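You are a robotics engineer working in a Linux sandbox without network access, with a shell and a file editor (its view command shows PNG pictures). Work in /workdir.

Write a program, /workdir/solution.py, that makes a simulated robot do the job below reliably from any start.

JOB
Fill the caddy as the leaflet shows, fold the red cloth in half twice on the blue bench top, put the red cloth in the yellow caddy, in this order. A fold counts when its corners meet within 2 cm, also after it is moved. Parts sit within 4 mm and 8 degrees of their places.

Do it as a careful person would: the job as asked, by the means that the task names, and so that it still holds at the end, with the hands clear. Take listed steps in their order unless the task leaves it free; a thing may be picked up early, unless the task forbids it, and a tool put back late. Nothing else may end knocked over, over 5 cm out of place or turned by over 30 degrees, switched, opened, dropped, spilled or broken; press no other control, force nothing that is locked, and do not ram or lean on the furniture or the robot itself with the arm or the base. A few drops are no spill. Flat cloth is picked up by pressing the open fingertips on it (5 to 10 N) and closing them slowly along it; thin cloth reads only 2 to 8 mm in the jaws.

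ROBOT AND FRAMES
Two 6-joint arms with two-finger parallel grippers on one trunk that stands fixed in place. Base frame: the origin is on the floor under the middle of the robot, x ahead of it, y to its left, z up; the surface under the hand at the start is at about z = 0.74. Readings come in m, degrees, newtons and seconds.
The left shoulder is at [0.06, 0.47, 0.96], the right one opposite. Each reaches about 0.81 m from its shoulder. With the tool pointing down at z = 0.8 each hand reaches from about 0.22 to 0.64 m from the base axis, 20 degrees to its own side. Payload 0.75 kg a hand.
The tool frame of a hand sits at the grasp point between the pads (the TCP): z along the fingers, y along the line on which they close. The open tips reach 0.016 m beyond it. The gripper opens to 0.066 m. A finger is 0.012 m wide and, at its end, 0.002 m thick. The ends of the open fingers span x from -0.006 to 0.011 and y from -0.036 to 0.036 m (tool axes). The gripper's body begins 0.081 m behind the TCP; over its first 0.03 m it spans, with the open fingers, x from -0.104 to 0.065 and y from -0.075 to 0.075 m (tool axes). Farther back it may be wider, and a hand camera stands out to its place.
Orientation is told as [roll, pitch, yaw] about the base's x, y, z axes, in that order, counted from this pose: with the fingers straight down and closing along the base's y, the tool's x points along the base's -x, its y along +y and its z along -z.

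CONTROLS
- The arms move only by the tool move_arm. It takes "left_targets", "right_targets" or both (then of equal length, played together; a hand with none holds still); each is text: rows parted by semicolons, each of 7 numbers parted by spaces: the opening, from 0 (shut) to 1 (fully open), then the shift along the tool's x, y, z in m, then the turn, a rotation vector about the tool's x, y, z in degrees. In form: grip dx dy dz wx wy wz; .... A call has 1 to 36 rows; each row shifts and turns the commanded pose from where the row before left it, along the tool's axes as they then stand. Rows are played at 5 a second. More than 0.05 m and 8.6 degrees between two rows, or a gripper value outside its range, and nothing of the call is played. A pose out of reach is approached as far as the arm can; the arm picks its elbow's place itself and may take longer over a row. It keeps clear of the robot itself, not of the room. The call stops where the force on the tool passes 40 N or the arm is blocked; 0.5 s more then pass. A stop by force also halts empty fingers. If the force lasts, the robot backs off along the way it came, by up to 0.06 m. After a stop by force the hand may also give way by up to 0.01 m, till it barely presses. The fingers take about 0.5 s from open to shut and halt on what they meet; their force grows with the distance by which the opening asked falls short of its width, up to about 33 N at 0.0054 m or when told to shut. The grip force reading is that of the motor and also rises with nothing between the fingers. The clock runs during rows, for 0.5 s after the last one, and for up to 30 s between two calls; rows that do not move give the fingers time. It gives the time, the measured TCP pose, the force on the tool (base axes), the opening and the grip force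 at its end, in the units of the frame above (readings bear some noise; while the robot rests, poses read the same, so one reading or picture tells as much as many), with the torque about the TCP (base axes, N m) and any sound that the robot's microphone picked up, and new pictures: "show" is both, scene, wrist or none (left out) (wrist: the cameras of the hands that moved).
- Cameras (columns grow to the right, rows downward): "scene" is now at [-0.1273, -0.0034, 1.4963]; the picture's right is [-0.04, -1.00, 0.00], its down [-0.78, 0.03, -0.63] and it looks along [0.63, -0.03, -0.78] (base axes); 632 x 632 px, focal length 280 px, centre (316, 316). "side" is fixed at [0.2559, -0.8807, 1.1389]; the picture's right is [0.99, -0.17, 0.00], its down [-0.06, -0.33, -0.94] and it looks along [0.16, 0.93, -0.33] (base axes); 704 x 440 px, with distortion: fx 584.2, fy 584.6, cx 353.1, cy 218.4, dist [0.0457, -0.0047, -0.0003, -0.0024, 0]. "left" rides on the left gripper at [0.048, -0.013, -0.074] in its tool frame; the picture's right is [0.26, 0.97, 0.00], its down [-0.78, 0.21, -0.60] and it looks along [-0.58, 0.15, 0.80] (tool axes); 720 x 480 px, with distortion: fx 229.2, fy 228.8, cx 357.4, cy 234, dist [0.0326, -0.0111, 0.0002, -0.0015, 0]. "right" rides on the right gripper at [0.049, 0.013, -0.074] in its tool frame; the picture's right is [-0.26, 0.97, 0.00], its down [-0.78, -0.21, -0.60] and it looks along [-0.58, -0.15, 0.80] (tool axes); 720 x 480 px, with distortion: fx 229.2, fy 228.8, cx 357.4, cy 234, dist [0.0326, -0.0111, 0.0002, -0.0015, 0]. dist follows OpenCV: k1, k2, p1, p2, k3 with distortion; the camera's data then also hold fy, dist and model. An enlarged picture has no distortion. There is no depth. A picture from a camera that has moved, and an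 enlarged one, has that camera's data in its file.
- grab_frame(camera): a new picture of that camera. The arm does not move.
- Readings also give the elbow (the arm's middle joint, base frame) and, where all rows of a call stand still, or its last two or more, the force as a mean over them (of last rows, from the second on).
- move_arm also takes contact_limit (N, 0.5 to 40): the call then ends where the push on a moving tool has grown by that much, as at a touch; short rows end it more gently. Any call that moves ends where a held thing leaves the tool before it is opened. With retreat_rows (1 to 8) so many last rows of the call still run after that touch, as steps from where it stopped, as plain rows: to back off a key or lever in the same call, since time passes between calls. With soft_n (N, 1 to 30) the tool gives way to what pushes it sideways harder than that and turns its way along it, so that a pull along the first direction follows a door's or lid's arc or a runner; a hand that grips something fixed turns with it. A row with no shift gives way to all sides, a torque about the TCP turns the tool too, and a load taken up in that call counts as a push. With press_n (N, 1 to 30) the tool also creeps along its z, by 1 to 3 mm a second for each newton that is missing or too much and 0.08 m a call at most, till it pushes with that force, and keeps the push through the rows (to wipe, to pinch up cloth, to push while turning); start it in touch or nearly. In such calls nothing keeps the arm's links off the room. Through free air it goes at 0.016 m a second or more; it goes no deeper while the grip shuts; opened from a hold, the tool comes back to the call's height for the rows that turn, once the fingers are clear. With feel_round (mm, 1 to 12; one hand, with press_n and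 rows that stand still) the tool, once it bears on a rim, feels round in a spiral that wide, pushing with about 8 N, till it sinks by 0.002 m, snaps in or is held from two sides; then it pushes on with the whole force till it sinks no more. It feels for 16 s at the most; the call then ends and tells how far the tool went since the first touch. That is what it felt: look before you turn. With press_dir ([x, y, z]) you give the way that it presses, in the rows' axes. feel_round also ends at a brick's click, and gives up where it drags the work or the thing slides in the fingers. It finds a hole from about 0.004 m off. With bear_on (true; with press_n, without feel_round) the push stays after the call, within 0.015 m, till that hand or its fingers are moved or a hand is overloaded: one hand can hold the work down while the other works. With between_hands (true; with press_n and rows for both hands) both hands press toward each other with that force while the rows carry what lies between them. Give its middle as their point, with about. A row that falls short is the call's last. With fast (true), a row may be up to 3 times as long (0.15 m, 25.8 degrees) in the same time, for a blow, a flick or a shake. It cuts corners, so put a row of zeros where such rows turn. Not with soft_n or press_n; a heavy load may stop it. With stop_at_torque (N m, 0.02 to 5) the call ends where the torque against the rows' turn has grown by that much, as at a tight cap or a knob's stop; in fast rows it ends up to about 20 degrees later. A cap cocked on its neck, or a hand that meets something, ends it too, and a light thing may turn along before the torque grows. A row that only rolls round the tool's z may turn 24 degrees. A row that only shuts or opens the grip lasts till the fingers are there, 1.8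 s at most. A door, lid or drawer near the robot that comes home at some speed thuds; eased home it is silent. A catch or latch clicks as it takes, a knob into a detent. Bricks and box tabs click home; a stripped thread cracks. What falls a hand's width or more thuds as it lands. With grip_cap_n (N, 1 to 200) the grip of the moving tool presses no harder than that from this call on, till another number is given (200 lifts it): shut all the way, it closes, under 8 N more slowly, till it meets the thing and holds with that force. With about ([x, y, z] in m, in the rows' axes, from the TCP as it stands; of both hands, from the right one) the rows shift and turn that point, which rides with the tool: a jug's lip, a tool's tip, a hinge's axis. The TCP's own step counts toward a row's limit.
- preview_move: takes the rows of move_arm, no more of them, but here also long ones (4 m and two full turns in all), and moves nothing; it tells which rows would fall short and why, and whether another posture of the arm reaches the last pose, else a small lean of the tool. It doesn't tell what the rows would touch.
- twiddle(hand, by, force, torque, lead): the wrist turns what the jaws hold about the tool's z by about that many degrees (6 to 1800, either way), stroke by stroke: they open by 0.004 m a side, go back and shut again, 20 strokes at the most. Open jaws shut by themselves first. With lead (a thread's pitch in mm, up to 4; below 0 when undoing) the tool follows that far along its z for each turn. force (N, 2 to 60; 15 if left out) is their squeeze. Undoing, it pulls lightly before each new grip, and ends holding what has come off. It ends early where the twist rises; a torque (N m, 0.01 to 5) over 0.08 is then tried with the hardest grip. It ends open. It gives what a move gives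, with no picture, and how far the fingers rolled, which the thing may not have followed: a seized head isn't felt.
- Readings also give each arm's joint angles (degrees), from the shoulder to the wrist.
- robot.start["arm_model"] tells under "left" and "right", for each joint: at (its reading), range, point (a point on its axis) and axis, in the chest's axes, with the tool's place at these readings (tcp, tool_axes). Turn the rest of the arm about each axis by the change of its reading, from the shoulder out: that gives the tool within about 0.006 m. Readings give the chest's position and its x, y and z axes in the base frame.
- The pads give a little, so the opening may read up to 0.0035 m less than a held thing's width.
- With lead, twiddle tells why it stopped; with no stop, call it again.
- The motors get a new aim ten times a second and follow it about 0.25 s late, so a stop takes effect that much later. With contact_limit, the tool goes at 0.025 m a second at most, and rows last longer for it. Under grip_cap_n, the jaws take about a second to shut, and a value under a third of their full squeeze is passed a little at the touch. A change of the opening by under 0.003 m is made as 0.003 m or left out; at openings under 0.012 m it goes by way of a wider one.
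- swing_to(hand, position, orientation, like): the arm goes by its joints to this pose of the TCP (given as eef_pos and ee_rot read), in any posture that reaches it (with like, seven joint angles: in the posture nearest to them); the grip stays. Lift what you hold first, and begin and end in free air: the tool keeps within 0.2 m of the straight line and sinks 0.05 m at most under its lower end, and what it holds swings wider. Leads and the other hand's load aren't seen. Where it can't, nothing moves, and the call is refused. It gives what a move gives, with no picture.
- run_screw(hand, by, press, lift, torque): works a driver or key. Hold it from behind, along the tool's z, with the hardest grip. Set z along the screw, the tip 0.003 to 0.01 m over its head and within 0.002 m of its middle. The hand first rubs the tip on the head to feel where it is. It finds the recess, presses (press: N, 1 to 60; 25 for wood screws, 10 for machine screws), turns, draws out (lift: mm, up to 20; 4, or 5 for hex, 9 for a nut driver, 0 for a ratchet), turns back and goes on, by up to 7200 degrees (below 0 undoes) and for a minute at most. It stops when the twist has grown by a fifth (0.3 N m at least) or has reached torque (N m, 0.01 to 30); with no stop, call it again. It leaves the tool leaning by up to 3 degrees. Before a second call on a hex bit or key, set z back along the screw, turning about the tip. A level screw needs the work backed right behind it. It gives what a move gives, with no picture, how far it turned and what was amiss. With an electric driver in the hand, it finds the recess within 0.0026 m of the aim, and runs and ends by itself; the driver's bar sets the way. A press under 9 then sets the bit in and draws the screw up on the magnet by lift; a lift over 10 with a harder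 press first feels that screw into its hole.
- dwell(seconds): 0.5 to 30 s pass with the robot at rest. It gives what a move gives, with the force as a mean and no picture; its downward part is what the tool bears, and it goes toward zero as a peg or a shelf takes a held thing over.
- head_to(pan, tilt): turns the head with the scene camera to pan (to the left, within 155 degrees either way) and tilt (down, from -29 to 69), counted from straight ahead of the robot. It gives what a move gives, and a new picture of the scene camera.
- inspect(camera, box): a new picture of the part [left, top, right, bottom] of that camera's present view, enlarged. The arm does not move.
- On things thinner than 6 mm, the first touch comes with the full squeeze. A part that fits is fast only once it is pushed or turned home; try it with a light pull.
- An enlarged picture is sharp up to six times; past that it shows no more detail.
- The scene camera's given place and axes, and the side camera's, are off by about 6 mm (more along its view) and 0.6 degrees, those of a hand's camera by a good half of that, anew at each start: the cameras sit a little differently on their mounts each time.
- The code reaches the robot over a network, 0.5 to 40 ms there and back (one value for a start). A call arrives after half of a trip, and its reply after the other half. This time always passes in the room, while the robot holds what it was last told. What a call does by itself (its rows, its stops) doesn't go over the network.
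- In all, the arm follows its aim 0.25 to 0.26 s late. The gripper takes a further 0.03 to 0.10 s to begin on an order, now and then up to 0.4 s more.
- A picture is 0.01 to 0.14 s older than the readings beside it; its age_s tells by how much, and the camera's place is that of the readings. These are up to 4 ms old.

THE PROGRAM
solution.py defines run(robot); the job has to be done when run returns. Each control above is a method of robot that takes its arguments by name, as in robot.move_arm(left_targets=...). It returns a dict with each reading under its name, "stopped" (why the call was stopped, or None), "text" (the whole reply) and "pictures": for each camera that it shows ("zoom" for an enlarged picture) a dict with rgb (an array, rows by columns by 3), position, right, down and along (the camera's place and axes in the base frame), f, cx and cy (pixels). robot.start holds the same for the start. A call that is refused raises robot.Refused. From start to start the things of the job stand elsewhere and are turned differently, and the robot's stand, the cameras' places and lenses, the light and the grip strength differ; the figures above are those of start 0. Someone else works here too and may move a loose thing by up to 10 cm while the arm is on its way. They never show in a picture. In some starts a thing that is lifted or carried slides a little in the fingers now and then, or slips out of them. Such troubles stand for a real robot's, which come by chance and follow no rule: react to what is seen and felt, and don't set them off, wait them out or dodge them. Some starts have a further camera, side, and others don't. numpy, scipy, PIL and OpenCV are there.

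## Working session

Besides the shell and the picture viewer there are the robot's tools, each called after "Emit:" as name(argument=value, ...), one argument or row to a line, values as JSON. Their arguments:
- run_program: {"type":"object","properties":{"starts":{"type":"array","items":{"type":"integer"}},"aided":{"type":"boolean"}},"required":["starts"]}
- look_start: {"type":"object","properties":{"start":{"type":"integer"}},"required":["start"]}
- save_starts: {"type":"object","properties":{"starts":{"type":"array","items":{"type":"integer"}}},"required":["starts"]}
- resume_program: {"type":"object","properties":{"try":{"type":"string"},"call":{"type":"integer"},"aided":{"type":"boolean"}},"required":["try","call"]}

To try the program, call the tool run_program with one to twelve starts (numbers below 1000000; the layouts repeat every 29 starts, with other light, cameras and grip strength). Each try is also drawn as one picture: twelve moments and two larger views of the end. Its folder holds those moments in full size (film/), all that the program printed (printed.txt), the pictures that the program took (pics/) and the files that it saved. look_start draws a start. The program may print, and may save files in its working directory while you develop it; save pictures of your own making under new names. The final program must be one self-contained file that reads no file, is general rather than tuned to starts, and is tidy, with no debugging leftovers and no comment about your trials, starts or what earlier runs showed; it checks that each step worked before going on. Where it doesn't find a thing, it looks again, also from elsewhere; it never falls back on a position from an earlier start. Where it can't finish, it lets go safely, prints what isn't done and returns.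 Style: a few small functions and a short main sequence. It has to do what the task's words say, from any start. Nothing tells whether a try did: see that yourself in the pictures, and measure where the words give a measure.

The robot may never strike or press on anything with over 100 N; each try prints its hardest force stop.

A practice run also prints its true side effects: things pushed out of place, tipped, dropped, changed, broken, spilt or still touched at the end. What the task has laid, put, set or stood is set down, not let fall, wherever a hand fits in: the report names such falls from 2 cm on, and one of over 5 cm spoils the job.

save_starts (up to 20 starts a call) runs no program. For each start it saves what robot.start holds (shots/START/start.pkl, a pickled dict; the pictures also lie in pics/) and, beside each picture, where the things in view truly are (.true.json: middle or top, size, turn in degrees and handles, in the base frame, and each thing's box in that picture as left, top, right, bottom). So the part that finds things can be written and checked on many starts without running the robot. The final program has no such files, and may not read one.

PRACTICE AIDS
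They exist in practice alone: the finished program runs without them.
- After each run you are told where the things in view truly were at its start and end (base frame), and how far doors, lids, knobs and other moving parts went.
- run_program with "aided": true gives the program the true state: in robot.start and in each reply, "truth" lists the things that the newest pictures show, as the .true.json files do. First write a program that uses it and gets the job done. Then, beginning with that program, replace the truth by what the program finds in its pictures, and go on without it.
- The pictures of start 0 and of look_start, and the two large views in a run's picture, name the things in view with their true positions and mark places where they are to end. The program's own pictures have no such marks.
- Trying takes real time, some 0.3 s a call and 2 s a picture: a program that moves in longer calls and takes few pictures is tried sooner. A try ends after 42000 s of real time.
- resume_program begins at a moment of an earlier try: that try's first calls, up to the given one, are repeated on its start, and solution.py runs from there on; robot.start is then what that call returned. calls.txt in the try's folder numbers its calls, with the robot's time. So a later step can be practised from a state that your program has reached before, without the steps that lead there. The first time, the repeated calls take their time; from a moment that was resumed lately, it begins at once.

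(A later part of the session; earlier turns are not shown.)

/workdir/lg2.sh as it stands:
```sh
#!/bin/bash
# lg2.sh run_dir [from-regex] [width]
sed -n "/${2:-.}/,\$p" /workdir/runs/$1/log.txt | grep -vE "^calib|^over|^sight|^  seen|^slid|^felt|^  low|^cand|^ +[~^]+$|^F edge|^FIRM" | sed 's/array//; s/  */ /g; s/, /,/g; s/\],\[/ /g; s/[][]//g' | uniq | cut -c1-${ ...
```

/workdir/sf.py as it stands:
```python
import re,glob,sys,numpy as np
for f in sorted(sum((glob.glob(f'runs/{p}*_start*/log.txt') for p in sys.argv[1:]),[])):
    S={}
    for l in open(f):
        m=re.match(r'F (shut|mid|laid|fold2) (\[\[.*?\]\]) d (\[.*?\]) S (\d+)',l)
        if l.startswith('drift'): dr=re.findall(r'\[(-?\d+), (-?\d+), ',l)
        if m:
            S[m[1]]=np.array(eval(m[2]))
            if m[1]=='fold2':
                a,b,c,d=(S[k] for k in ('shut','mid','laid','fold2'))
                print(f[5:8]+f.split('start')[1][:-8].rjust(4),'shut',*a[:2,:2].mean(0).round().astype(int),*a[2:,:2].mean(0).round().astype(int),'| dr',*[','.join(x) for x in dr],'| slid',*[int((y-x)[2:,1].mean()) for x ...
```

Emit:
run_program(
  starts=[188,201,216,209,225,203,204,212,213,214,223,224],
  aided=true,
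)

```text
start 188: the program ran to its end; ended at 686 s after 614 calls; force stops 0; side effects: none; picture: runs/121_start188/film.png
truly, at the start (base frame, m): red capped bottle middle [0.285, -0.339, 0.782], turned -99.0 degrees; green capped bottle middle [0.22, -0.378, 0.782], turned 176.0 degrees; blue capped bottle middle [0.285, -0.238, 0.782], turned -159.0 degrees; purple capped bottle middle [0.408, -0.484, 0.782], turned 85.0 degrees; small spirit bottle middle [0.252, -0.16, 0.785], turned 67.0 degrees; thermometer case middle [0.606, -0.09, 0.807], turned -92.0 degrees; black labelling marker middle [0.608, -0.042, 0.807], turned -92.0 degrees; red cloth middle [0.387, 0.146, 0.741], its own corners [[0.242, 0.352, 0.741], [0.225, -0.03, 0.742], [0.523, -0.053, 0.741], [0.54, 0.328, 0.741]], 100% lying open; blue bench top top [0.56, 0.005, 0.74], turned -90.0 degrees; yellow caddy top [0.455, -0.272, 0.745], turned -90.0 degrees; yellow caddy middle [0.455, -0.3, 0.757], turned -90.0 degrees; pen stand middle [0.607, -0.066, 0.755], turned -92.0 degrees; leaflet middle [0.76, 0.035, 0.873], turned -87.0 degrees
truly, at the end (base frame, m): red capped bottle middle [0.374, -0.426, 0.787], turned -131.0 degrees; green capped bottle middle [0.421, -0.422, 0.787], turned 157.0 degrees; blue capped bottle middle [0.468, -0.418, 0.787], turned 167.0 degrees; purple capped bottle middle [0.514, -0.414, 0.787], turned 103.0 degrees; small spirit bottle middle [0.551, -0.41, 0.789], turned -29.0 degrees; thermometer case middle [0.58, -0.391, 0.807], turned -119.0 degrees; black labelling marker middle [0.583, -0.427, 0.808], turned -97.0 degrees; red cloth middle [0.459, -0.295, 0.751], its own corners [[0.528, -0.21, 0.752], [0.532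, -0.21, 0.746], [0.541, -0.209, 0.747], [0.522, -0.215, 0.75]], 28% lying open; blue bench top top [0.56, 0.005, 0.74], turned -90.0 degrees; yellow caddy top [0.462, -0.29, 0.745], turned -85.0 degrees

start 201: the program ran to its end; ended at 813 s after 686 calls; force stops 0; side effects: none; picture: runs/121_start201/film.png
truly, at the start (base frame, m): red capped bottle middle [0.286, -0.228, 0.782], turned -8.0 degrees; green capped bottle middle [0.275, -0.078, 0.782], turned -94.0 degrees; blue capped bottle middle [0.281, -0.354, 0.782], turned 61.0 degrees; purple capped bottle middle [0.536, -0.022, 0.782], turned -164.0 degrees; small spirit bottle middle [0.361, -0.014, 0.785], turned -85.0 degrees; thermometer case middle [0.612, 0.018, 0.807], turned -93.0 degrees; black labelling marker middle [0.615, 0.066, 0.807], turned -93.0 degrees; red cloth middle [0.413, 0.227, 0.741], its own corners [[0.25, 0.419, 0.741], [0.268, 0.037, 0.742], [0.566, 0.041, 0.741], [0.549, 0.423, 0.741]], 100% lying open; blue bench top top [0.56, 0.105, 0.74], turned -90.0 degrees; yellow caddy top [0.515, -0.244, 0.745], turned 166.0 degrees; yellow caddy middle [0.488, -0.237, 0.757], turned 166.0 degrees; pen stand middle [0.613, 0.042, 0.755], turned -93.0 degrees
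truly, at the end (base frame, m): red capped bottle middle [0.44, -0.114, 0.787], turned -23.0 degrees; green capped bottle middle [0.424, -0.158, 0.787], turned -131.0 degrees; blue capped bottle middle [0.409, -0.202, 0.787], turned 61.0 degrees; purple capped bottle middle [0.393, -0.248, 0.787], turned 149.0 degrees; small spirit bottle middle [0.38, -0.281, 0.789], turned -115.0 degrees; thermometer case middle [0.386, -0.317, 0.807], turned -147.0 degrees; black labelling marker middle [0.354, -0.304, 0.808], turned -141.0 degrees; red cloth middle [0.522, -0.251, 0.755], its own corners [[0.573, -0.348, 0.751], [0.576, -0.339, 0.746], [0.569, -0.349, 0.747], [0.571, -0.343, 0.75]], 25% lying open; blue bench top top [0.56, 0.105, 0.74], turned -90.0 degrees; yellow caddy top [0.527, -0.25, 0.745], turned 161.0 degrees; blue cool pack middle [0.31, -0.905, 0.748], turned -6.0 degrees

start 216: the program ran to its end; ended at 785 s after 649 calls; force stops 0; side effects: none; picture: runs/121_start216/film.png
truly, at the start (base frame, m): red capped bottle middle [0.283, -0.189, 0.782], turned -89.0 degrees; green capped bottle middle [0.312, -0.008, 0.782], turned -150.0 degrees; blue capped bottle middle [0.361, -0.354, 0.782], turned -113.0 degrees; purple capped bottle middle [0.32, -0.129, 0.782], turned 176.0 degrees; small spirit bottle middle [0.489, 0.019, 0.785], turned 104.0 degrees; thermometer case middle [0.65, 0.046, 0.807], turned -92.0 degrees; black labelling marker middle [0.651, 0.094, 0.807], turned -92.0 degrees; red cloth middle [0.447, 0.284, 0.741], its own corners [[0.285, 0.476, 0.741], [0.302, 0.094, 0.742], [0.6, 0.098, 0.741], [0.583, 0.479, 0.741]], 100% lying open; blue bench top top [0.61, 0.155, 0.74], turned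 -90.0 degrees; yellow caddy top [0.505, -0.122, 0.745], turned -90.0 degrees; yellow caddy middle [0.505, -0.15, 0.757], turned -90.0 degrees
truly, at the end (base frame, m): red capped bottle middle [0.41, -0.246, 0.787], turned -92.0 degrees; green capped bottle middle [0.458, -0.244, 0.787], turned -175.0 degrees; blue capped bottle middle [0.504, -0.241, 0.787], turned -98.0 degrees; purple capped bottle middle [0.553, -0.239, 0.787], turned 165.0 degrees; small spirit bottle middle [0.589, -0.237, 0.789], turned 109.0 degrees; thermometer case middle [0.619, -0.219, 0.807], turned 173.0 degrees; black labelling marker middle [0.62, -0.254, 0.808], turned -144.0 degrees; red cloth middle [0.497, -0.122, 0.752], its own corners [[0.573, -0.037, 0.752], [0.564, -0.037, 0.746], [0.577, -0.043, 0.748], [0.567, -0.04, 0.75]], 27% lying open; blue bench top top [0.61, 0.155, 0.74], turned -90.0 degrees; yellow caddy top [0.505, -0.113, 0.745], turned -88.0 degrees; blue cool pack middle [0.36, -0.855, 0.748], turned -6.0 degrees

start 209: the program ran to its end; ended at 669 s after 596 calls; force stops 0; side effects: none; picture: runs/121_start209/film.png
truly, at the start (base frame, m): red capped bottle middle [0.347, -0.332, 0.782], turned 48.0 degrees; green capped bottle middle [0.399, -0.254, 0.782], turned -22.0 degrees; blue capped bottle middle [0.354, -0.482, 0.782], turned -89.0 degrees; purple capped bottle middle [0.318, -0.593, 0.782], turned -29.0 degrees; small spirit bottle middle [0.311, -0.209, 0.785], turned -120.0 degrees; thermometer case middle [0.661, -0.174, 0.807], turned -106.0 degrees; black labelling marker middle [0.674, -0.128, 0.807], turned -106.0 degrees; red cloth middle [0.455, 0.02, 0.741], its own corners [[0.285,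 0.205, 0.741], [0.318, -0.176, 0.742], [0.616, -0.159, 0.741], [0.583, 0.221, 0.741]], 100% lying open; blue bench top top [0.61, -0.095, 0.74], turned -90.0 degrees; yellow caddy top [0.574, -0.518, 0.745], turned 119.0 degrees; yellow caddy middle [0.56, -0.494, 0.757], turned 119.0 degrees; pen stand middle [0.667, -0.151, 0.755], turned -106.0 degrees
truly, at the end (base frame, m): red capped bottle middle [0.607, -0.358, 0.787], turned 15.0 degrees; green capped bottle middle [0.565, -0.379, 0.787], turned -72.0 degrees; blue capped bottle middle [0.523, -0.399, 0.787], turned -98.0 degrees; purple capped bottle middle [0.48, -0.42, 0.787], turned 9.0 degrees; small spirit bottle middle [0.447, -0.438, 0.789], turned -172.0 degrees; thermometer case middle [0.428, -0.467, 0.807], turned 173.0 degrees; black labelling marker middle [0.413, -0.435, 0.808], turned -134.0 degrees; red cloth middle [0.576, -0.512, 0.757], its own corners [[0.538, -0.62, 0.751], [0.557, -0.614, 0.746], [0.538, -0.619, 0.747], [0.547, -0.616, 0.75]], 24% lying open; blue bench top top [0.61, -0.095, 0.74], turned -90.0 degrees; yellow caddy top [0.576, -0.516, 0.745], turned 117.0 degrees

start 225: the program ran to its end; ended at 792 s after 700 calls; force stops 0; side effects: none; picture: runs/121_start225/film.png
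truly, at the start (base frame, m): red capped bottle middle [0.297, -0.306, 0.782], turned -107.0 degrees; green capped bottle middle [0.274, -0.135, 0.782], turned -90.0 degrees; blue capped bottle middle [0.319, -0.209, 0.782], turned -173.0 degrees; purple capped bottle middle [0.34, -0.522, 0.782], turned 178.0 degrees; small spirit bottle middle [0.29, -0.4, 0.785], turned 161.0 degrees; thermometer case middle [0.663, -0.127, 0.807], turned -81.0 degrees; black labelling marker middle [0.655, -0.08, 0.807], turned -81.0 degrees; red cloth middle [0.388, 0.114, 0.741], its own corners [[0.209, 0.29, 0.741], [0.261, -0.089, 0.742], [0.558, -0.057, 0.741], [0.506, 0.321, 0.741]], 100% lying open; blue bench top top [0.56, 0.005, 0.74], turned -90.0 degrees; yellow caddy top [0.554, -0.321, 0.745], turned 172.0 degrees; yellow caddy middle [0.526, -0.317, 0.757], turned 172.0 degrees; pen stand middle [0.659, -0.104, 0.755], turned -81.0 degrees; leaflet middle [0.727, 0.201, 0.873], turned -99.0 degrees
truly, at the end (base frame, m): red capped bottle middle [0.453, -0.196, 0.787], turned -143.0 degrees; green capped bottle middle [0.444, -0.242, 0.787], turned -155.0 degrees; blue capped bottle middle [0.435, -0.288, 0.787], turned 141.0 degrees; purple capped bottle middle [0.423, -0.335, 0.787], turned -144.0 degrees; small spirit bottle middle [0.416, -0.371, 0.789], turned -170.0 degrees; thermometer case middle [0.428, -0.404, 0.807], turned -84.0 degrees; black labelling marker middle [0.393, -0.397, 0.808], turned -90.0 degrees; red cloth middle [0.564, -0.312, 0.752], its own corners [[0.622, -0.409, 0.751], [0.626, -0.403, 0.746], [0.621, -0.412, 0.747], [0.623, -0.4, 0.749]], 27% lying open; blue bench top top [0.56, 0.005, 0.74], turned -90.0 degrees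; yellow caddy top [0.558, -0.318, 0.745], turned 169.0 degrees

start 203: the program ran to its end; ended at 728 s after 639 calls; force stops 0; side effects: none; picture: runs/121_start203/film.png
truly, at the start (base frame, m): red capped bottle middle [0.466, -0.406, 0.782], turned 95.0 degrees; green capped bottle middle [0.276, -0.023, 0.782], turned 20.0 degrees; blue capped bottle middle [0.278, -0.134, 0.782], turned -75.0 degrees; purple capped bottle middle [0.255, -0.233, 0.782], turned -173.0 degrees; small spirit bottle middle [0.432, -0.023, 0.785], turned -126.0 degrees; thermometer case middle [0.602, 0.0, 0.807], turned -98.0 degrees; black labelling marker middle [0.609, 0.048, 0.807], turned -98.0 degrees; red cloth middle [0.384, 0.258, 0.741], its own corners [[0.206, 0.435, 0.741], [0.256, 0.056, 0.742], [0.553, 0.086, 0.741], [0.503, 0.465, 0.741]], 100% lying open; blue bench top top [0.56, 0.105, 0.74], turned -90.0 degrees; yellow caddy top [0.455, -0.172, 0.745], turned -90.0 degrees; yellow caddy middle [0.455, -0.2, 0.757], turned -90.0 degrees; pen stand middle [0.606, 0.024, 0.755], turned -98.0 degrees
truly, at the end (base frame, m): red capped bottle middle [0.382, -0.298, 0.787], turned 128.0 degrees; green capped bottle middle [0.428, -0.29, 0.787], turned -9.0 degrees; blue capped bottle middle [0.475, -0.281, 0.787], turned -109.0 degrees; purple capped bottle middle [0.521, -0.273, 0.787], turned 162.0 degrees; small spirit bottle middle [0.558, -0.265, 0.789], turned 142.0 degrees; thermometer case middle [0.584, -0.243, 0.807], turned -136.0 degrees; black labelling marker middle [0.59, -0.277, 0.807], turned -136.0 degrees; red cloth middle [0.452, -0.155, 0.751], its own corners [[0.512, -0.063, 0.751], [0.52, -0.065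, 0.746], [0.526, -0.065, 0.747], [0.511, -0.07, 0.75]], 27% lying open; blue bench top top [0.56, 0.105, 0.74], turned -90.0 degrees; yellow caddy top [0.456, -0.154, 0.745], turned -80.0 degrees; blue cool pack middle [0.31, -0.905, 0.748], turned -6.0 degrees

start 204: the program ran to its end; ended at 770 s after 652 calls; force stops 0; side effects: none; picture: runs/121_start204/film.png
truly, at the start (base frame, m): red capped bottle middle [0.308, -0.314, 0.782], turned -110.0 degrees; green capped bottle middle [0.263, -0.097, 0.782], turned -115.0 degrees; blue capped bottle middle [0.271, -0.213, 0.782], turned -103.0 degrees; purple capped bottle middle [0.295, -0.425, 0.782], turned 11.0 degrees; small spirit bottle middle [0.258, -0.034, 0.785], turned 154.0 degrees; thermometer case middle [0.597, 0.004, 0.807], turned -104.0 degrees; black labelling marker middle [0.609, 0.05, 0.807], turned -104.0 degrees; red cloth middle [0.398, 0.266, 0.741], its own corners [[0.214, 0.437, 0.741], [0.277, 0.059, 0.742], [0.573, 0.1, 0.741], [0.51, 0.477, 0.741]], 100% lying open; blue bench top top [0.56, 0.105, 0.74], turned -90.0 degrees; yellow caddy top [0.537, -0.219, 0.745], turned -163.0 degrees; yellow caddy middle [0.51, -0.227, 0.757], turned -163.0 degrees; pen stand middle [0.603, 0.027, 0.755], turned -104.0 degrees
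truly, at the end (base frame, m): red capped bottle middle [0.403, -0.141, 0.787], turned -126.0 degrees; green capped bottle middle [0.412, -0.187, 0.787], turned -142.0 degrees; blue capped bottle middle [0.421, -0.233, 0.787], turned -129.0 degrees; purple capped bottle middle [0.429, -0.281, 0.787], turned 14.0 degrees; small spirit bottle middle [0.436, -0.316, 0.789], turned 111.0 degrees; thermometer case middle [0.459, -0.343, 0.807], turned -166.0 degrees; black labelling marker middle [0.425, -0.35, 0.808], turned -157.0 degrees; red cloth middle [0.552, -0.216, 0.751], its own corners [[0.625, -0.29, 0.752], [0.646, -0.271, 0.746], [0.65, -0.289, 0.746], [0.631, -0.287, 0.75]], 29% lying open; blue bench top top [0.56, 0.105, 0.74], turned -90.0 degrees; yellow caddy top [0.547, -0.214, 0.745], turned -169.0 degrees; blue cool pack middle [0.31, -0.905, 0.748], turned -6.0 degrees

start 212: the program ran to its end; ended at 756 s after 645 calls; force stops 0; side effects: none; picture: runs/121_start212/film.png
truly, at the start (base frame, m): red capped bottle middle [0.308, -0.341, 0.782], turned 22.0 degrees; green capped bottle middle [0.327, -0.114, 0.782], turned 60.0 degrees; blue capped bottle middle [0.295, -0.469, 0.782], turned -121.0 degrees; purple capped bottle middle [0.396, -0.117, 0.782], turned -16.0 degrees; small spirit bottle middle [0.231, -0.137, 0.785], turned 102.0 degrees; thermometer case middle [0.635, -0.163, 0.807], turned -106.0 degrees; black labelling marker middle [0.648, -0.116, 0.807], turned -106.0 degrees; red cloth middle [0.41, 0.104, 0.741], its own corners [[0.246, 0.295, 0.741], [0.266, -0.088, 0.742], [0.565, -0.081, 0.741], [0.545, 0.301, 0.741]], 100% lying open; blue bench top top [0.56, 0.005, 0.74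], turned -90.0 degrees; yellow caddy top [0.524, -0.359, 0.745], turned 179.0 degrees; yellow caddy middle [0.496, -0.358, 0.757], turned 179.0 degrees; pen stand middle [0.642, -0.14, 0.755], turned -106.0 degrees
truly, at the end (base frame, m): red capped bottle middle [0.413, -0.251, 0.787], turned 14.0 degrees; green capped bottle middle [0.408, -0.298, 0.787], turned 33.0 degrees; blue capped bottle middle [0.404, -0.345, 0.787], turned -106.0 degrees; purple capped bottle middle [0.4, -0.391, 0.787], turned -68.0 degrees; small spirit bottle middle [0.397, -0.428, 0.789], turned 34.0 degrees; thermometer case middle [0.412, -0.461, 0.807], turned -105.0 degrees; black labelling marker middle [0.377, -0.456, 0.808], turned -140.0 degrees; red cloth middle [0.521, -0.353, 0.754], its own corners [[0.588, -0.444, 0.751], [0.594, -0.431, 0.746], [0.59, -0.443, 0.747], [0.59, -0.438, 0.75]], 26% lying open; blue bench top top [0.56, 0.005, 0.74], turned -90.0 degrees; yellow caddy top [0.531, -0.361, 0.745], turned 175.0 degrees

start 213: the program ran to its end; ended at 717 s after 630 calls; force stops 0; side effects: none; picture: runs/121_start213/film.png
truly, at the start (base frame, m): red capped bottle middle [0.289, -0.432, 0.782], turned -123.0 degrees; green capped bottle middle [0.248, -0.049, 0.782], turned 91.0 degrees; blue capped bottle middle [0.25, -0.113, 0.782], turned 57.0 degrees; purple capped bottle middle [0.268, -0.302, 0.782], turned 114.0 degrees; small spirit bottle middle [0.303, -0.028, 0.785], turned 63.0 degrees; thermometer case middle [0.599, -0.004, 0.807], turned -94.0 degrees; black labelling marker middle [0.602, 0.044, 0.807], turned -94.0 degrees; red cloth middle [0.41, 0.204, 0.741], its own corners [[0.246, 0.395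, 0.741], [0.266, 0.012, 0.742], [0.565, 0.019, 0.741], [0.545, 0.401, 0.741]], 100% lying open; blue bench top top [0.56, 0.105, 0.74], turned -90.0 degrees; yellow caddy top [0.455, -0.172, 0.745], turned -90.0 degrees; yellow caddy middle [0.455, -0.2, 0.757], turned -90.0 degrees; pen stand middle [0.601, 0.02, 0.755], turned -94.0 degrees
truly, at the end (base frame, m): red capped bottle middle [0.382, -0.298, 0.787], turned -88.0 degrees; green capped bottle middle [0.427, -0.289, 0.787], turned 53.0 degrees; blue capped bottle middle [0.474, -0.281, 0.787], turned 18.0 degrees; purple capped bottle middle [0.521, -0.273, 0.787], turned 98.0 degrees; small spirit bottle middle [0.558, -0.266, 0.789], turned 60.0 degrees; thermometer case middle [0.585, -0.243, 0.807], turned -134.0 degrees; black labelling marker middle [0.591, -0.278, 0.807], turned -134.0 degrees; red cloth middle [0.465, -0.152, 0.755], its own corners [[0.52, -0.059, 0.752], [0.507, -0.056, 0.746], [0.519, -0.057, 0.748], [0.514, -0.062, 0.75]], 25% lying open; blue bench top top [0.56, 0.105, 0.74], turned -90.0 degrees; yellow caddy top [0.458, -0.154, 0.745], turned -80.0 degrees; blue cool pack middle [0.31, -0.905, 0.748], turned -6.0 degrees

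start 214: the program ran to its end; ended at 705 s after 610 calls; force stops 0; side effects: none; picture: runs/121_start214/film.png
truly, at the start (base frame, m): red capped bottle middle [0.441, -0.057, 0.782], turned 107.0 degrees; green capped bottle middle [0.527, -0.088, 0.782], turned 82.0 degrees; blue capped bottle middle [0.258, -0.264, 0.782], turned -56.0 degrees; purple capped bottle middle [0.278, -0.095, 0.782], turned -170.0 degrees; small spirit bottle middle [0.366, -0.072, 0.785], turned -2.0 degrees; thermometer case middle [0.599, -0.009, 0.807], turned -98.0 degrees; black labelling marker middle [0.605, 0.039, 0.807], turned -98.0 degrees; red cloth middle [0.384, 0.208, 0.741], its own corners [[0.218, 0.397, 0.741], [0.242, 0.015, 0.742], [0.54, 0.025, 0.741], [0.517, 0.406, 0.741]], 100% lying open; blue bench top top [0.56, 0.105, 0.74], turned -90.0 degrees; yellow caddy top [0.48, -0.325, 0.745], turned 110.0 degrees; yellow caddy middle [0.471, -0.299, 0.757], turned 110.0 degrees; pen stand middle [0.602, 0.015, 0.755], turned -98.0 degrees
truly, at the end (base frame, m): red capped bottle middle [0.542, -0.188, 0.787], turned 132.0 degrees; green capped bottle middle [0.497, -0.201, 0.787], turned 125.0 degrees; blue capped bottle middle [0.451, -0.213, 0.787], turned -130.0 degrees; purple capped bottle middle [0.405, -0.226, 0.787], turned 167.0 degrees; small spirit bottle middle [0.37, -0.237, 0.789], turned -16.0 degrees; thermometer case middle [0.345, -0.262, 0.807], turned -104.0 degrees; black labelling marker middle [0.336, -0.228, 0.808], turned -132.0 degrees; red cloth middle [0.478, -0.337, 0.758], its own corners [[0.429, -0.435, 0.751], [0.432, -0.433, 0.746], [0.425, -0.438, 0.747], [0.437, -0.432, 0.749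]], 25% lying open; blue bench top top [0.56, 0.105, 0.74], turned -90.0 degrees; yellow caddy top [0.481, -0.338, 0.745], turned 106.0 degrees; blue cool pack middle [0.31, -0.905, 0.748], turned -6.0 degrees

start 223: the program ran to its end; ended at 794 s after 687 calls; force stops 0; side effects: none; picture: runs/121_start223/film.png
truly, at the start (base frame, m): red capped bottle middle [0.25, -0.37, 0.782], turned -162.0 degrees; green capped bottle middle [0.357, -0.086, 0.782], turned -113.0 degrees; blue capped bottle middle [0.317, -0.362, 0.782], turned -67.0 degrees; purple capped bottle middle [0.346, -0.226, 0.782], turned -123.0 degrees; small spirit bottle middle [0.342, -0.148, 0.785], turned -35.0 degrees; thermometer case middle [0.61, -0.069, 0.807], turned -84.0 degrees; black labelling marker middle [0.606, -0.021, 0.807], turned -84.0 degrees; red cloth middle [0.397, 0.171, 0.741], its own corners [[0.242, 0.369, 0.741], [0.245, -0.014, 0.742], [0.543, -0.021, 0.741], [0.541, 0.361, 0.741]], 100% lying open; blue bench top top [0.56, 0.055, 0.74], turned -90.0 degrees; yellow caddy top [0.567, -0.257, 0.745], turned 178.0 degrees; yellow caddy middle [0.539, -0.256, 0.757], turned 178.0 degrees; pen stand middle [0.608, -0.045, 0.755], turned -84.0 degrees
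truly, at the end (base frame, m): red capped bottle middle [0.475, -0.136, 0.787], turned -157.0 degrees; green capped bottle middle [0.467, -0.182, 0.787], turned -153.0 degrees; blue capped bottle middle [0.459, -0.228, 0.787], turned -52.0 degrees; purple capped bottle middle [0.451, -0.275, 0.787], turned -134.0 degrees; small spirit bottle middle [0.445, -0.312, 0.789], turned -69.0 degrees; thermometer case middle [0.457, -0.345, 0.807], turned -111.0 degrees; black labelling marker middle [0.423, -0.339, 0.808], turned -156.0 degrees; red cloth middle [0.582, -0.249, 0.754], its own corners [[0.645, -0.339, 0.751], [0.65, -0.334, 0.746], [0.645, -0.343, 0.748], [0.643, -0.334, 0.749]], 26% lying open; blue bench top top [0.56, 0.055, 0.74], turned -90.0 degrees; yellow caddy top [0.584, -0.255, 0.745], turned 170.0 degrees

start 224: the program ran to its end; ended at 670 s after 600 calls; force stops 0; side effects: none; picture: runs/121_start224/film.png
truly, at the start (base frame, m): red capped bottle middle [0.276, -0.443, 0.782], turned 178.0 degrees; green capped bottle middle [0.284, -0.244, 0.782], turned 101.0 degrees; blue capped bottle middle [0.327, -0.587, 0.782], turned 141.0 degrees; purple capped bottle middle [0.335, -0.172, 0.782], turned 89.0 degrees; small spirit bottle middle [0.439, -0.173, 0.785], turned -179.0 degrees; thermometer case middle [0.614, -0.236, 0.807], turned -87.0 degrees; black labelling marker middle [0.612, -0.188, 0.807], turned -87.0 degrees; red cloth middle [0.377, 0.079, 0.741], its own corners [[0.209, 0.266, 0.741], [0.237, -0.115, 0.742], [0.536, -0.102, 0.741], [0.508, 0.278, 0.741]], 100% lying open; blue bench top top [0.56, -0.045, 0.74], turned -90.0 degrees; yellow caddy top [0.447, -0.434, 0.745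], turned 91.0 degrees; yellow caddy middle [0.447, -0.406, 0.757], turned 91.0 degrees; pen stand middle [0.613, -0.212, 0.755], turned -87.0 degrees
truly, at the end (base frame, m): red capped bottle middle [0.548, -0.298, 0.787], turned -124.0 degrees; green capped bottle middle [0.501, -0.297, 0.787], turned 123.0 degrees; blue capped bottle middle [0.454, -0.297, 0.787], turned -127.0 degrees; purple capped bottle middle [0.407, -0.298, 0.787], turned 67.0 degrees; small spirit bottle middle [0.37, -0.298, 0.789], turned 170.0 degrees; thermometer case middle [0.34, -0.316, 0.807], turned -77.0 degrees; black labelling marker middle [0.34, -0.281, 0.808], turned -95.0 degrees; red cloth middle [0.46, -0.421, 0.754], its own corners [[0.383, -0.503, 0.751], [0.391, -0.505, 0.746], [0.382, -0.502, 0.747], [0.386, -0.5, 0.75]], 26% lying open; blue bench top top [0.56, -0.045, 0.74], turned -90.0 degrees; yellow caddy top [0.449, -0.426, 0.745], turned 90.0 degrees
```

```bash
cd /workdir; python3 sm.py 121; python3 st.py 121; python3 sf.py 121
```

```text
188 L14 %gr+ %sp+ ~ma1 FILL@321 {344.5 stopped in row 10 (left hand): the} Q-3/0 f1:14/11 d[0,10] f2:19 1h turn:19 hang:19 laid:20 in:20 bay:20 1h bay:20 The job is done.
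201 L27 %bl+ %gr+ ~th2 ~ma1 FILL@365 {405.9 stopped in row 1 (right hand): the} {407.1 stopped in row 2 (left hand): the } Q-16/-7 f1:13/10 d[-5,2] f2:12 3h turn:12 hang:11 laid:11 in:10 bay:10 3h bay:12 The job is done.
203 L0 ~th1 ~ma0 FILL@349 {388.6 stopped in row 10 (right hand): th} Q11/7 f1:11/10 d[-2,5] f2:14 2h turn:14 hang:11 laid:11 in:14 bay:14 2h bay:16 The job is done.
204 L1 ~th1 ~ma2 FILL@363 {403.4 stopped in row 10 (left hand): the} Q4/2 f1:18/14 d[-18,-6] f2:29 2h turn:32 hang:28 laid:29 in:30 bay:30 2h bay:29 The job is done.
209 L6 ~ma1 FILL@320 Q2/3 f1:13/13 d[0,-5] f2:18 1h turn:18 hang:21 laid:20 in:19 bay:19 2h bay:21 The job is done.
212 L9 %re+ ~ma0 FILL@324 Q-14/-3 f1:13/13 d[-2,-4] f2:14 3h turn:15 hang:17 laid:16 in:15 bay:15 3h bay:15 The job is done.
213 L10 %sp+ ~th0 ~ma3 FILL@354 {383.5 stopped in row 10 (right hand): th} Q2/4 f1:14/12 d[-5,1] f2:12 2h turn:12 hang:14 laid:14 in:13 bay:13 2h bay:15 The job is done.
214 L11 ~th0 ~ma1 %ma+ FILL@365 {390.3 stopped in row 10 (left hand): the} Q-1/3 f1:16/8 d[0,6] f2:15 1h turn:15 hang:12 laid:12 in:14 bay:14 1h bay:14 The job is done.
216 L13 %pu+ ~th1 %th+ ~ma2 FILL@388 {426.8 stopped in row 10 (right hand): th} Q-6/0 f1:14/15 d[1,0] f2:14 2h turn:15 hang:15 laid:15 in:14 bay:14 3h bay:14 The job is done.
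223 L20 %pu+ ~th2 {258.0 stopped in row 5 (right hand): the} <ped in row 5 (right hand): the held thing left> ~ma1 %ma+ FILL@382 {407.2 stopped in row 10 (right hand): th} Q-18/-11 f1:13/8 d[-1,1] f2:9 3h turn:9 hang:10 laid:10 in:9 bay:9 2h bay:10 The job is done.
224 L21 %ma- FILL@327 {349.8 stopped in row 10 (left hand): the} Q-7/-6 f1:12/11 d[-2,-5] f2:16 1h turn:15 hang:16 laid:17 in:11 bay:11 2h bay:10 The job is done.
225 L22 ~th1 ~ma2 FILL@365 {387.1 stopped in row 10 (right hand): th} Q1/5 f1:13/13 d[-2,-2] f2:14 3h turn:14 hang:17 laid:16 in:11 bay:11 3h bay:12 The job is done.
121:188 f19:-12,-2 -13,-2 -19,-3 | t19:-12,-2 -12,-4 -19,-3 | i20:-10,-2 -13,-2 -19,-6 | e20:-9,-0 -13,0 -19,-4
121:201 f12:-11,-1 -4,-8 -11,-3 | t12:-10,-1 -4,-9 -10,-4 | i10:-10,0 -2,3 -6,-1 | e12:-12,3 -2,3 -6,-0
121:203 f14:-11,-3 -7,-5 -14,-3 | t14:-9,-2 -8,-6 -13,-4 | i14:-7,-1 -9,0 -14,-3 | e16:-6,1 -13,4 -16,-2
121:204 f29:-17,-4 3,-25 -5,-14 | t32:-17,-3 1,-28 -4,-16 | i30:-18,-2 -4,-25 -5,-18 | e29:-18,-0 -4,-25 -6,-18
121:209 f18:-14,1 2,-1 -6,2 | t18:-14,1 2,-3 -6,0 | i19:-16,1 2,0 -8,2 | e21:-19,4 0,1 -9,1
121:212 f14:-12,-1 1,-3 -4,-0 | t15:-12,-1 1,-4 -4,-1 | i15:-13,2 1,-3 -5,-1 | e15:-12,3 1,-2 -5,-0
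121:213 f12:-12,-1 -3,-7 -10,-4 | t12:-11,-1 -3,-7 -9,-4 | i13:-9,1 0,-2 -6,-5 | e15:-12,3 1,-2 -6,-4
121:214 f15:-8,-5 -5,-4 -15,-0 | t15:-8,-4 -6,-5 -15,-1 | i14:-8,-3 -5,-2 -13,-3 | e14:-8,-3 -5,-2 -13,-2
121:216 f14:-13,5 -2,3 -11,5 | t15:-14,6 -4,3 -12,4 | i14:-12,7 -3,6 -9,3 | e14:-13,6 -4,6 -10,3
121:223 f9:-9,-2 -2,-2 -9,-3 | t9:-9,-0 -3,-3 -9,-4 | i9:-8,2 -1,-2 -8,-4 | e10:-10,3 -4,-1 -9,-4
121:224 f16:-12,-1 2,-1 -4,-3 | t15:-12,1 2,-1 -4,-2 | i11:-8,2 1,-1 -3,-3 | e10:-9,3 -1,1 -4,-2
121:225 f14:-13,1 0,-1 -9,-0 | t14:-13,3 -1,-2 -9,-0 | i11:-11,3 -2,-1 -11,-0 | e12:-10,3 -3,0 -12,-0
121 188 shut -6 -14 -2 -378 | dr 2,8 4,11 | slid 0 -12 2 | z 57 48 26 16 | top -351 -377 | d [0, 10] S 19
121 201 shut 0 -10 2 -388 | dr 0,0 2,1 | slid 0 -1 1 | z 63 44 32 11 | top -378 -385 | d [-5, 2] S 12
121 203 shut -12 -6 -7 -384 | dr -1,2 3,2 | slid 0 -2 2 | z 50 44 18 11 | top -380 -379 | d [-2, 5] S 14
121 204 shut -18 -28 -12 -403 | dr 0,0 -13,-1 | slid 0 -2 0 | z 66 48 24 11 | top -407 -411 | d [-18, -6] S 29
121 209 shut -8 -4 -4 -380 | dr 1,3 1,5 | slid 0 0 2 | z 59 42 23 14 | top -383 -384 | d [0, -5] S 18
121 212 shut 0 -5 2 -382 | dr -1,3 3,4 | slid 0 -1 0 | z 61 39 30 23 | top -382 -387 | d [-2, -4] S 14
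121 213 shut -9 -16 -3 -394 | dr -1,1 2,2 | slid 0 -1 0 | z 57 47 29 14 | top -388 -395 | d [-5, 1] S 12
121 214 shut -6 -11 -4 -387 | dr 0,0 3,0 | slid 0 -1 0 | z 64 41 29 11 | top -377 -382 | d [0, 6] S 15
121 216 shut -5 -4 -2 -381 | dr -1,0 4,0 | slid 0 -1 0 | z 69 45 35 16 | top -375 -382 | d [1, 0] S 14
121 223 shut 6 -8 6 -384 | dr 0,0 1,1 | slid 0 -1 2 | z 56 44 23 15 | top -383 -382 | d [-1, 1] S 9
121 224 shut 0 -6 1 -382 | dr -1,2 0,4 | slid 0 0 3 | z 59 42 27 20 | top -385 -384 | d [-2, -5] S 16
121 225 shut -8 -6 -6 -382 | dr 0,5 4,6 | slid 0 -7 2 | z 63 44 27 18 | top -387 -389 | d [-2, -2] S 14
```

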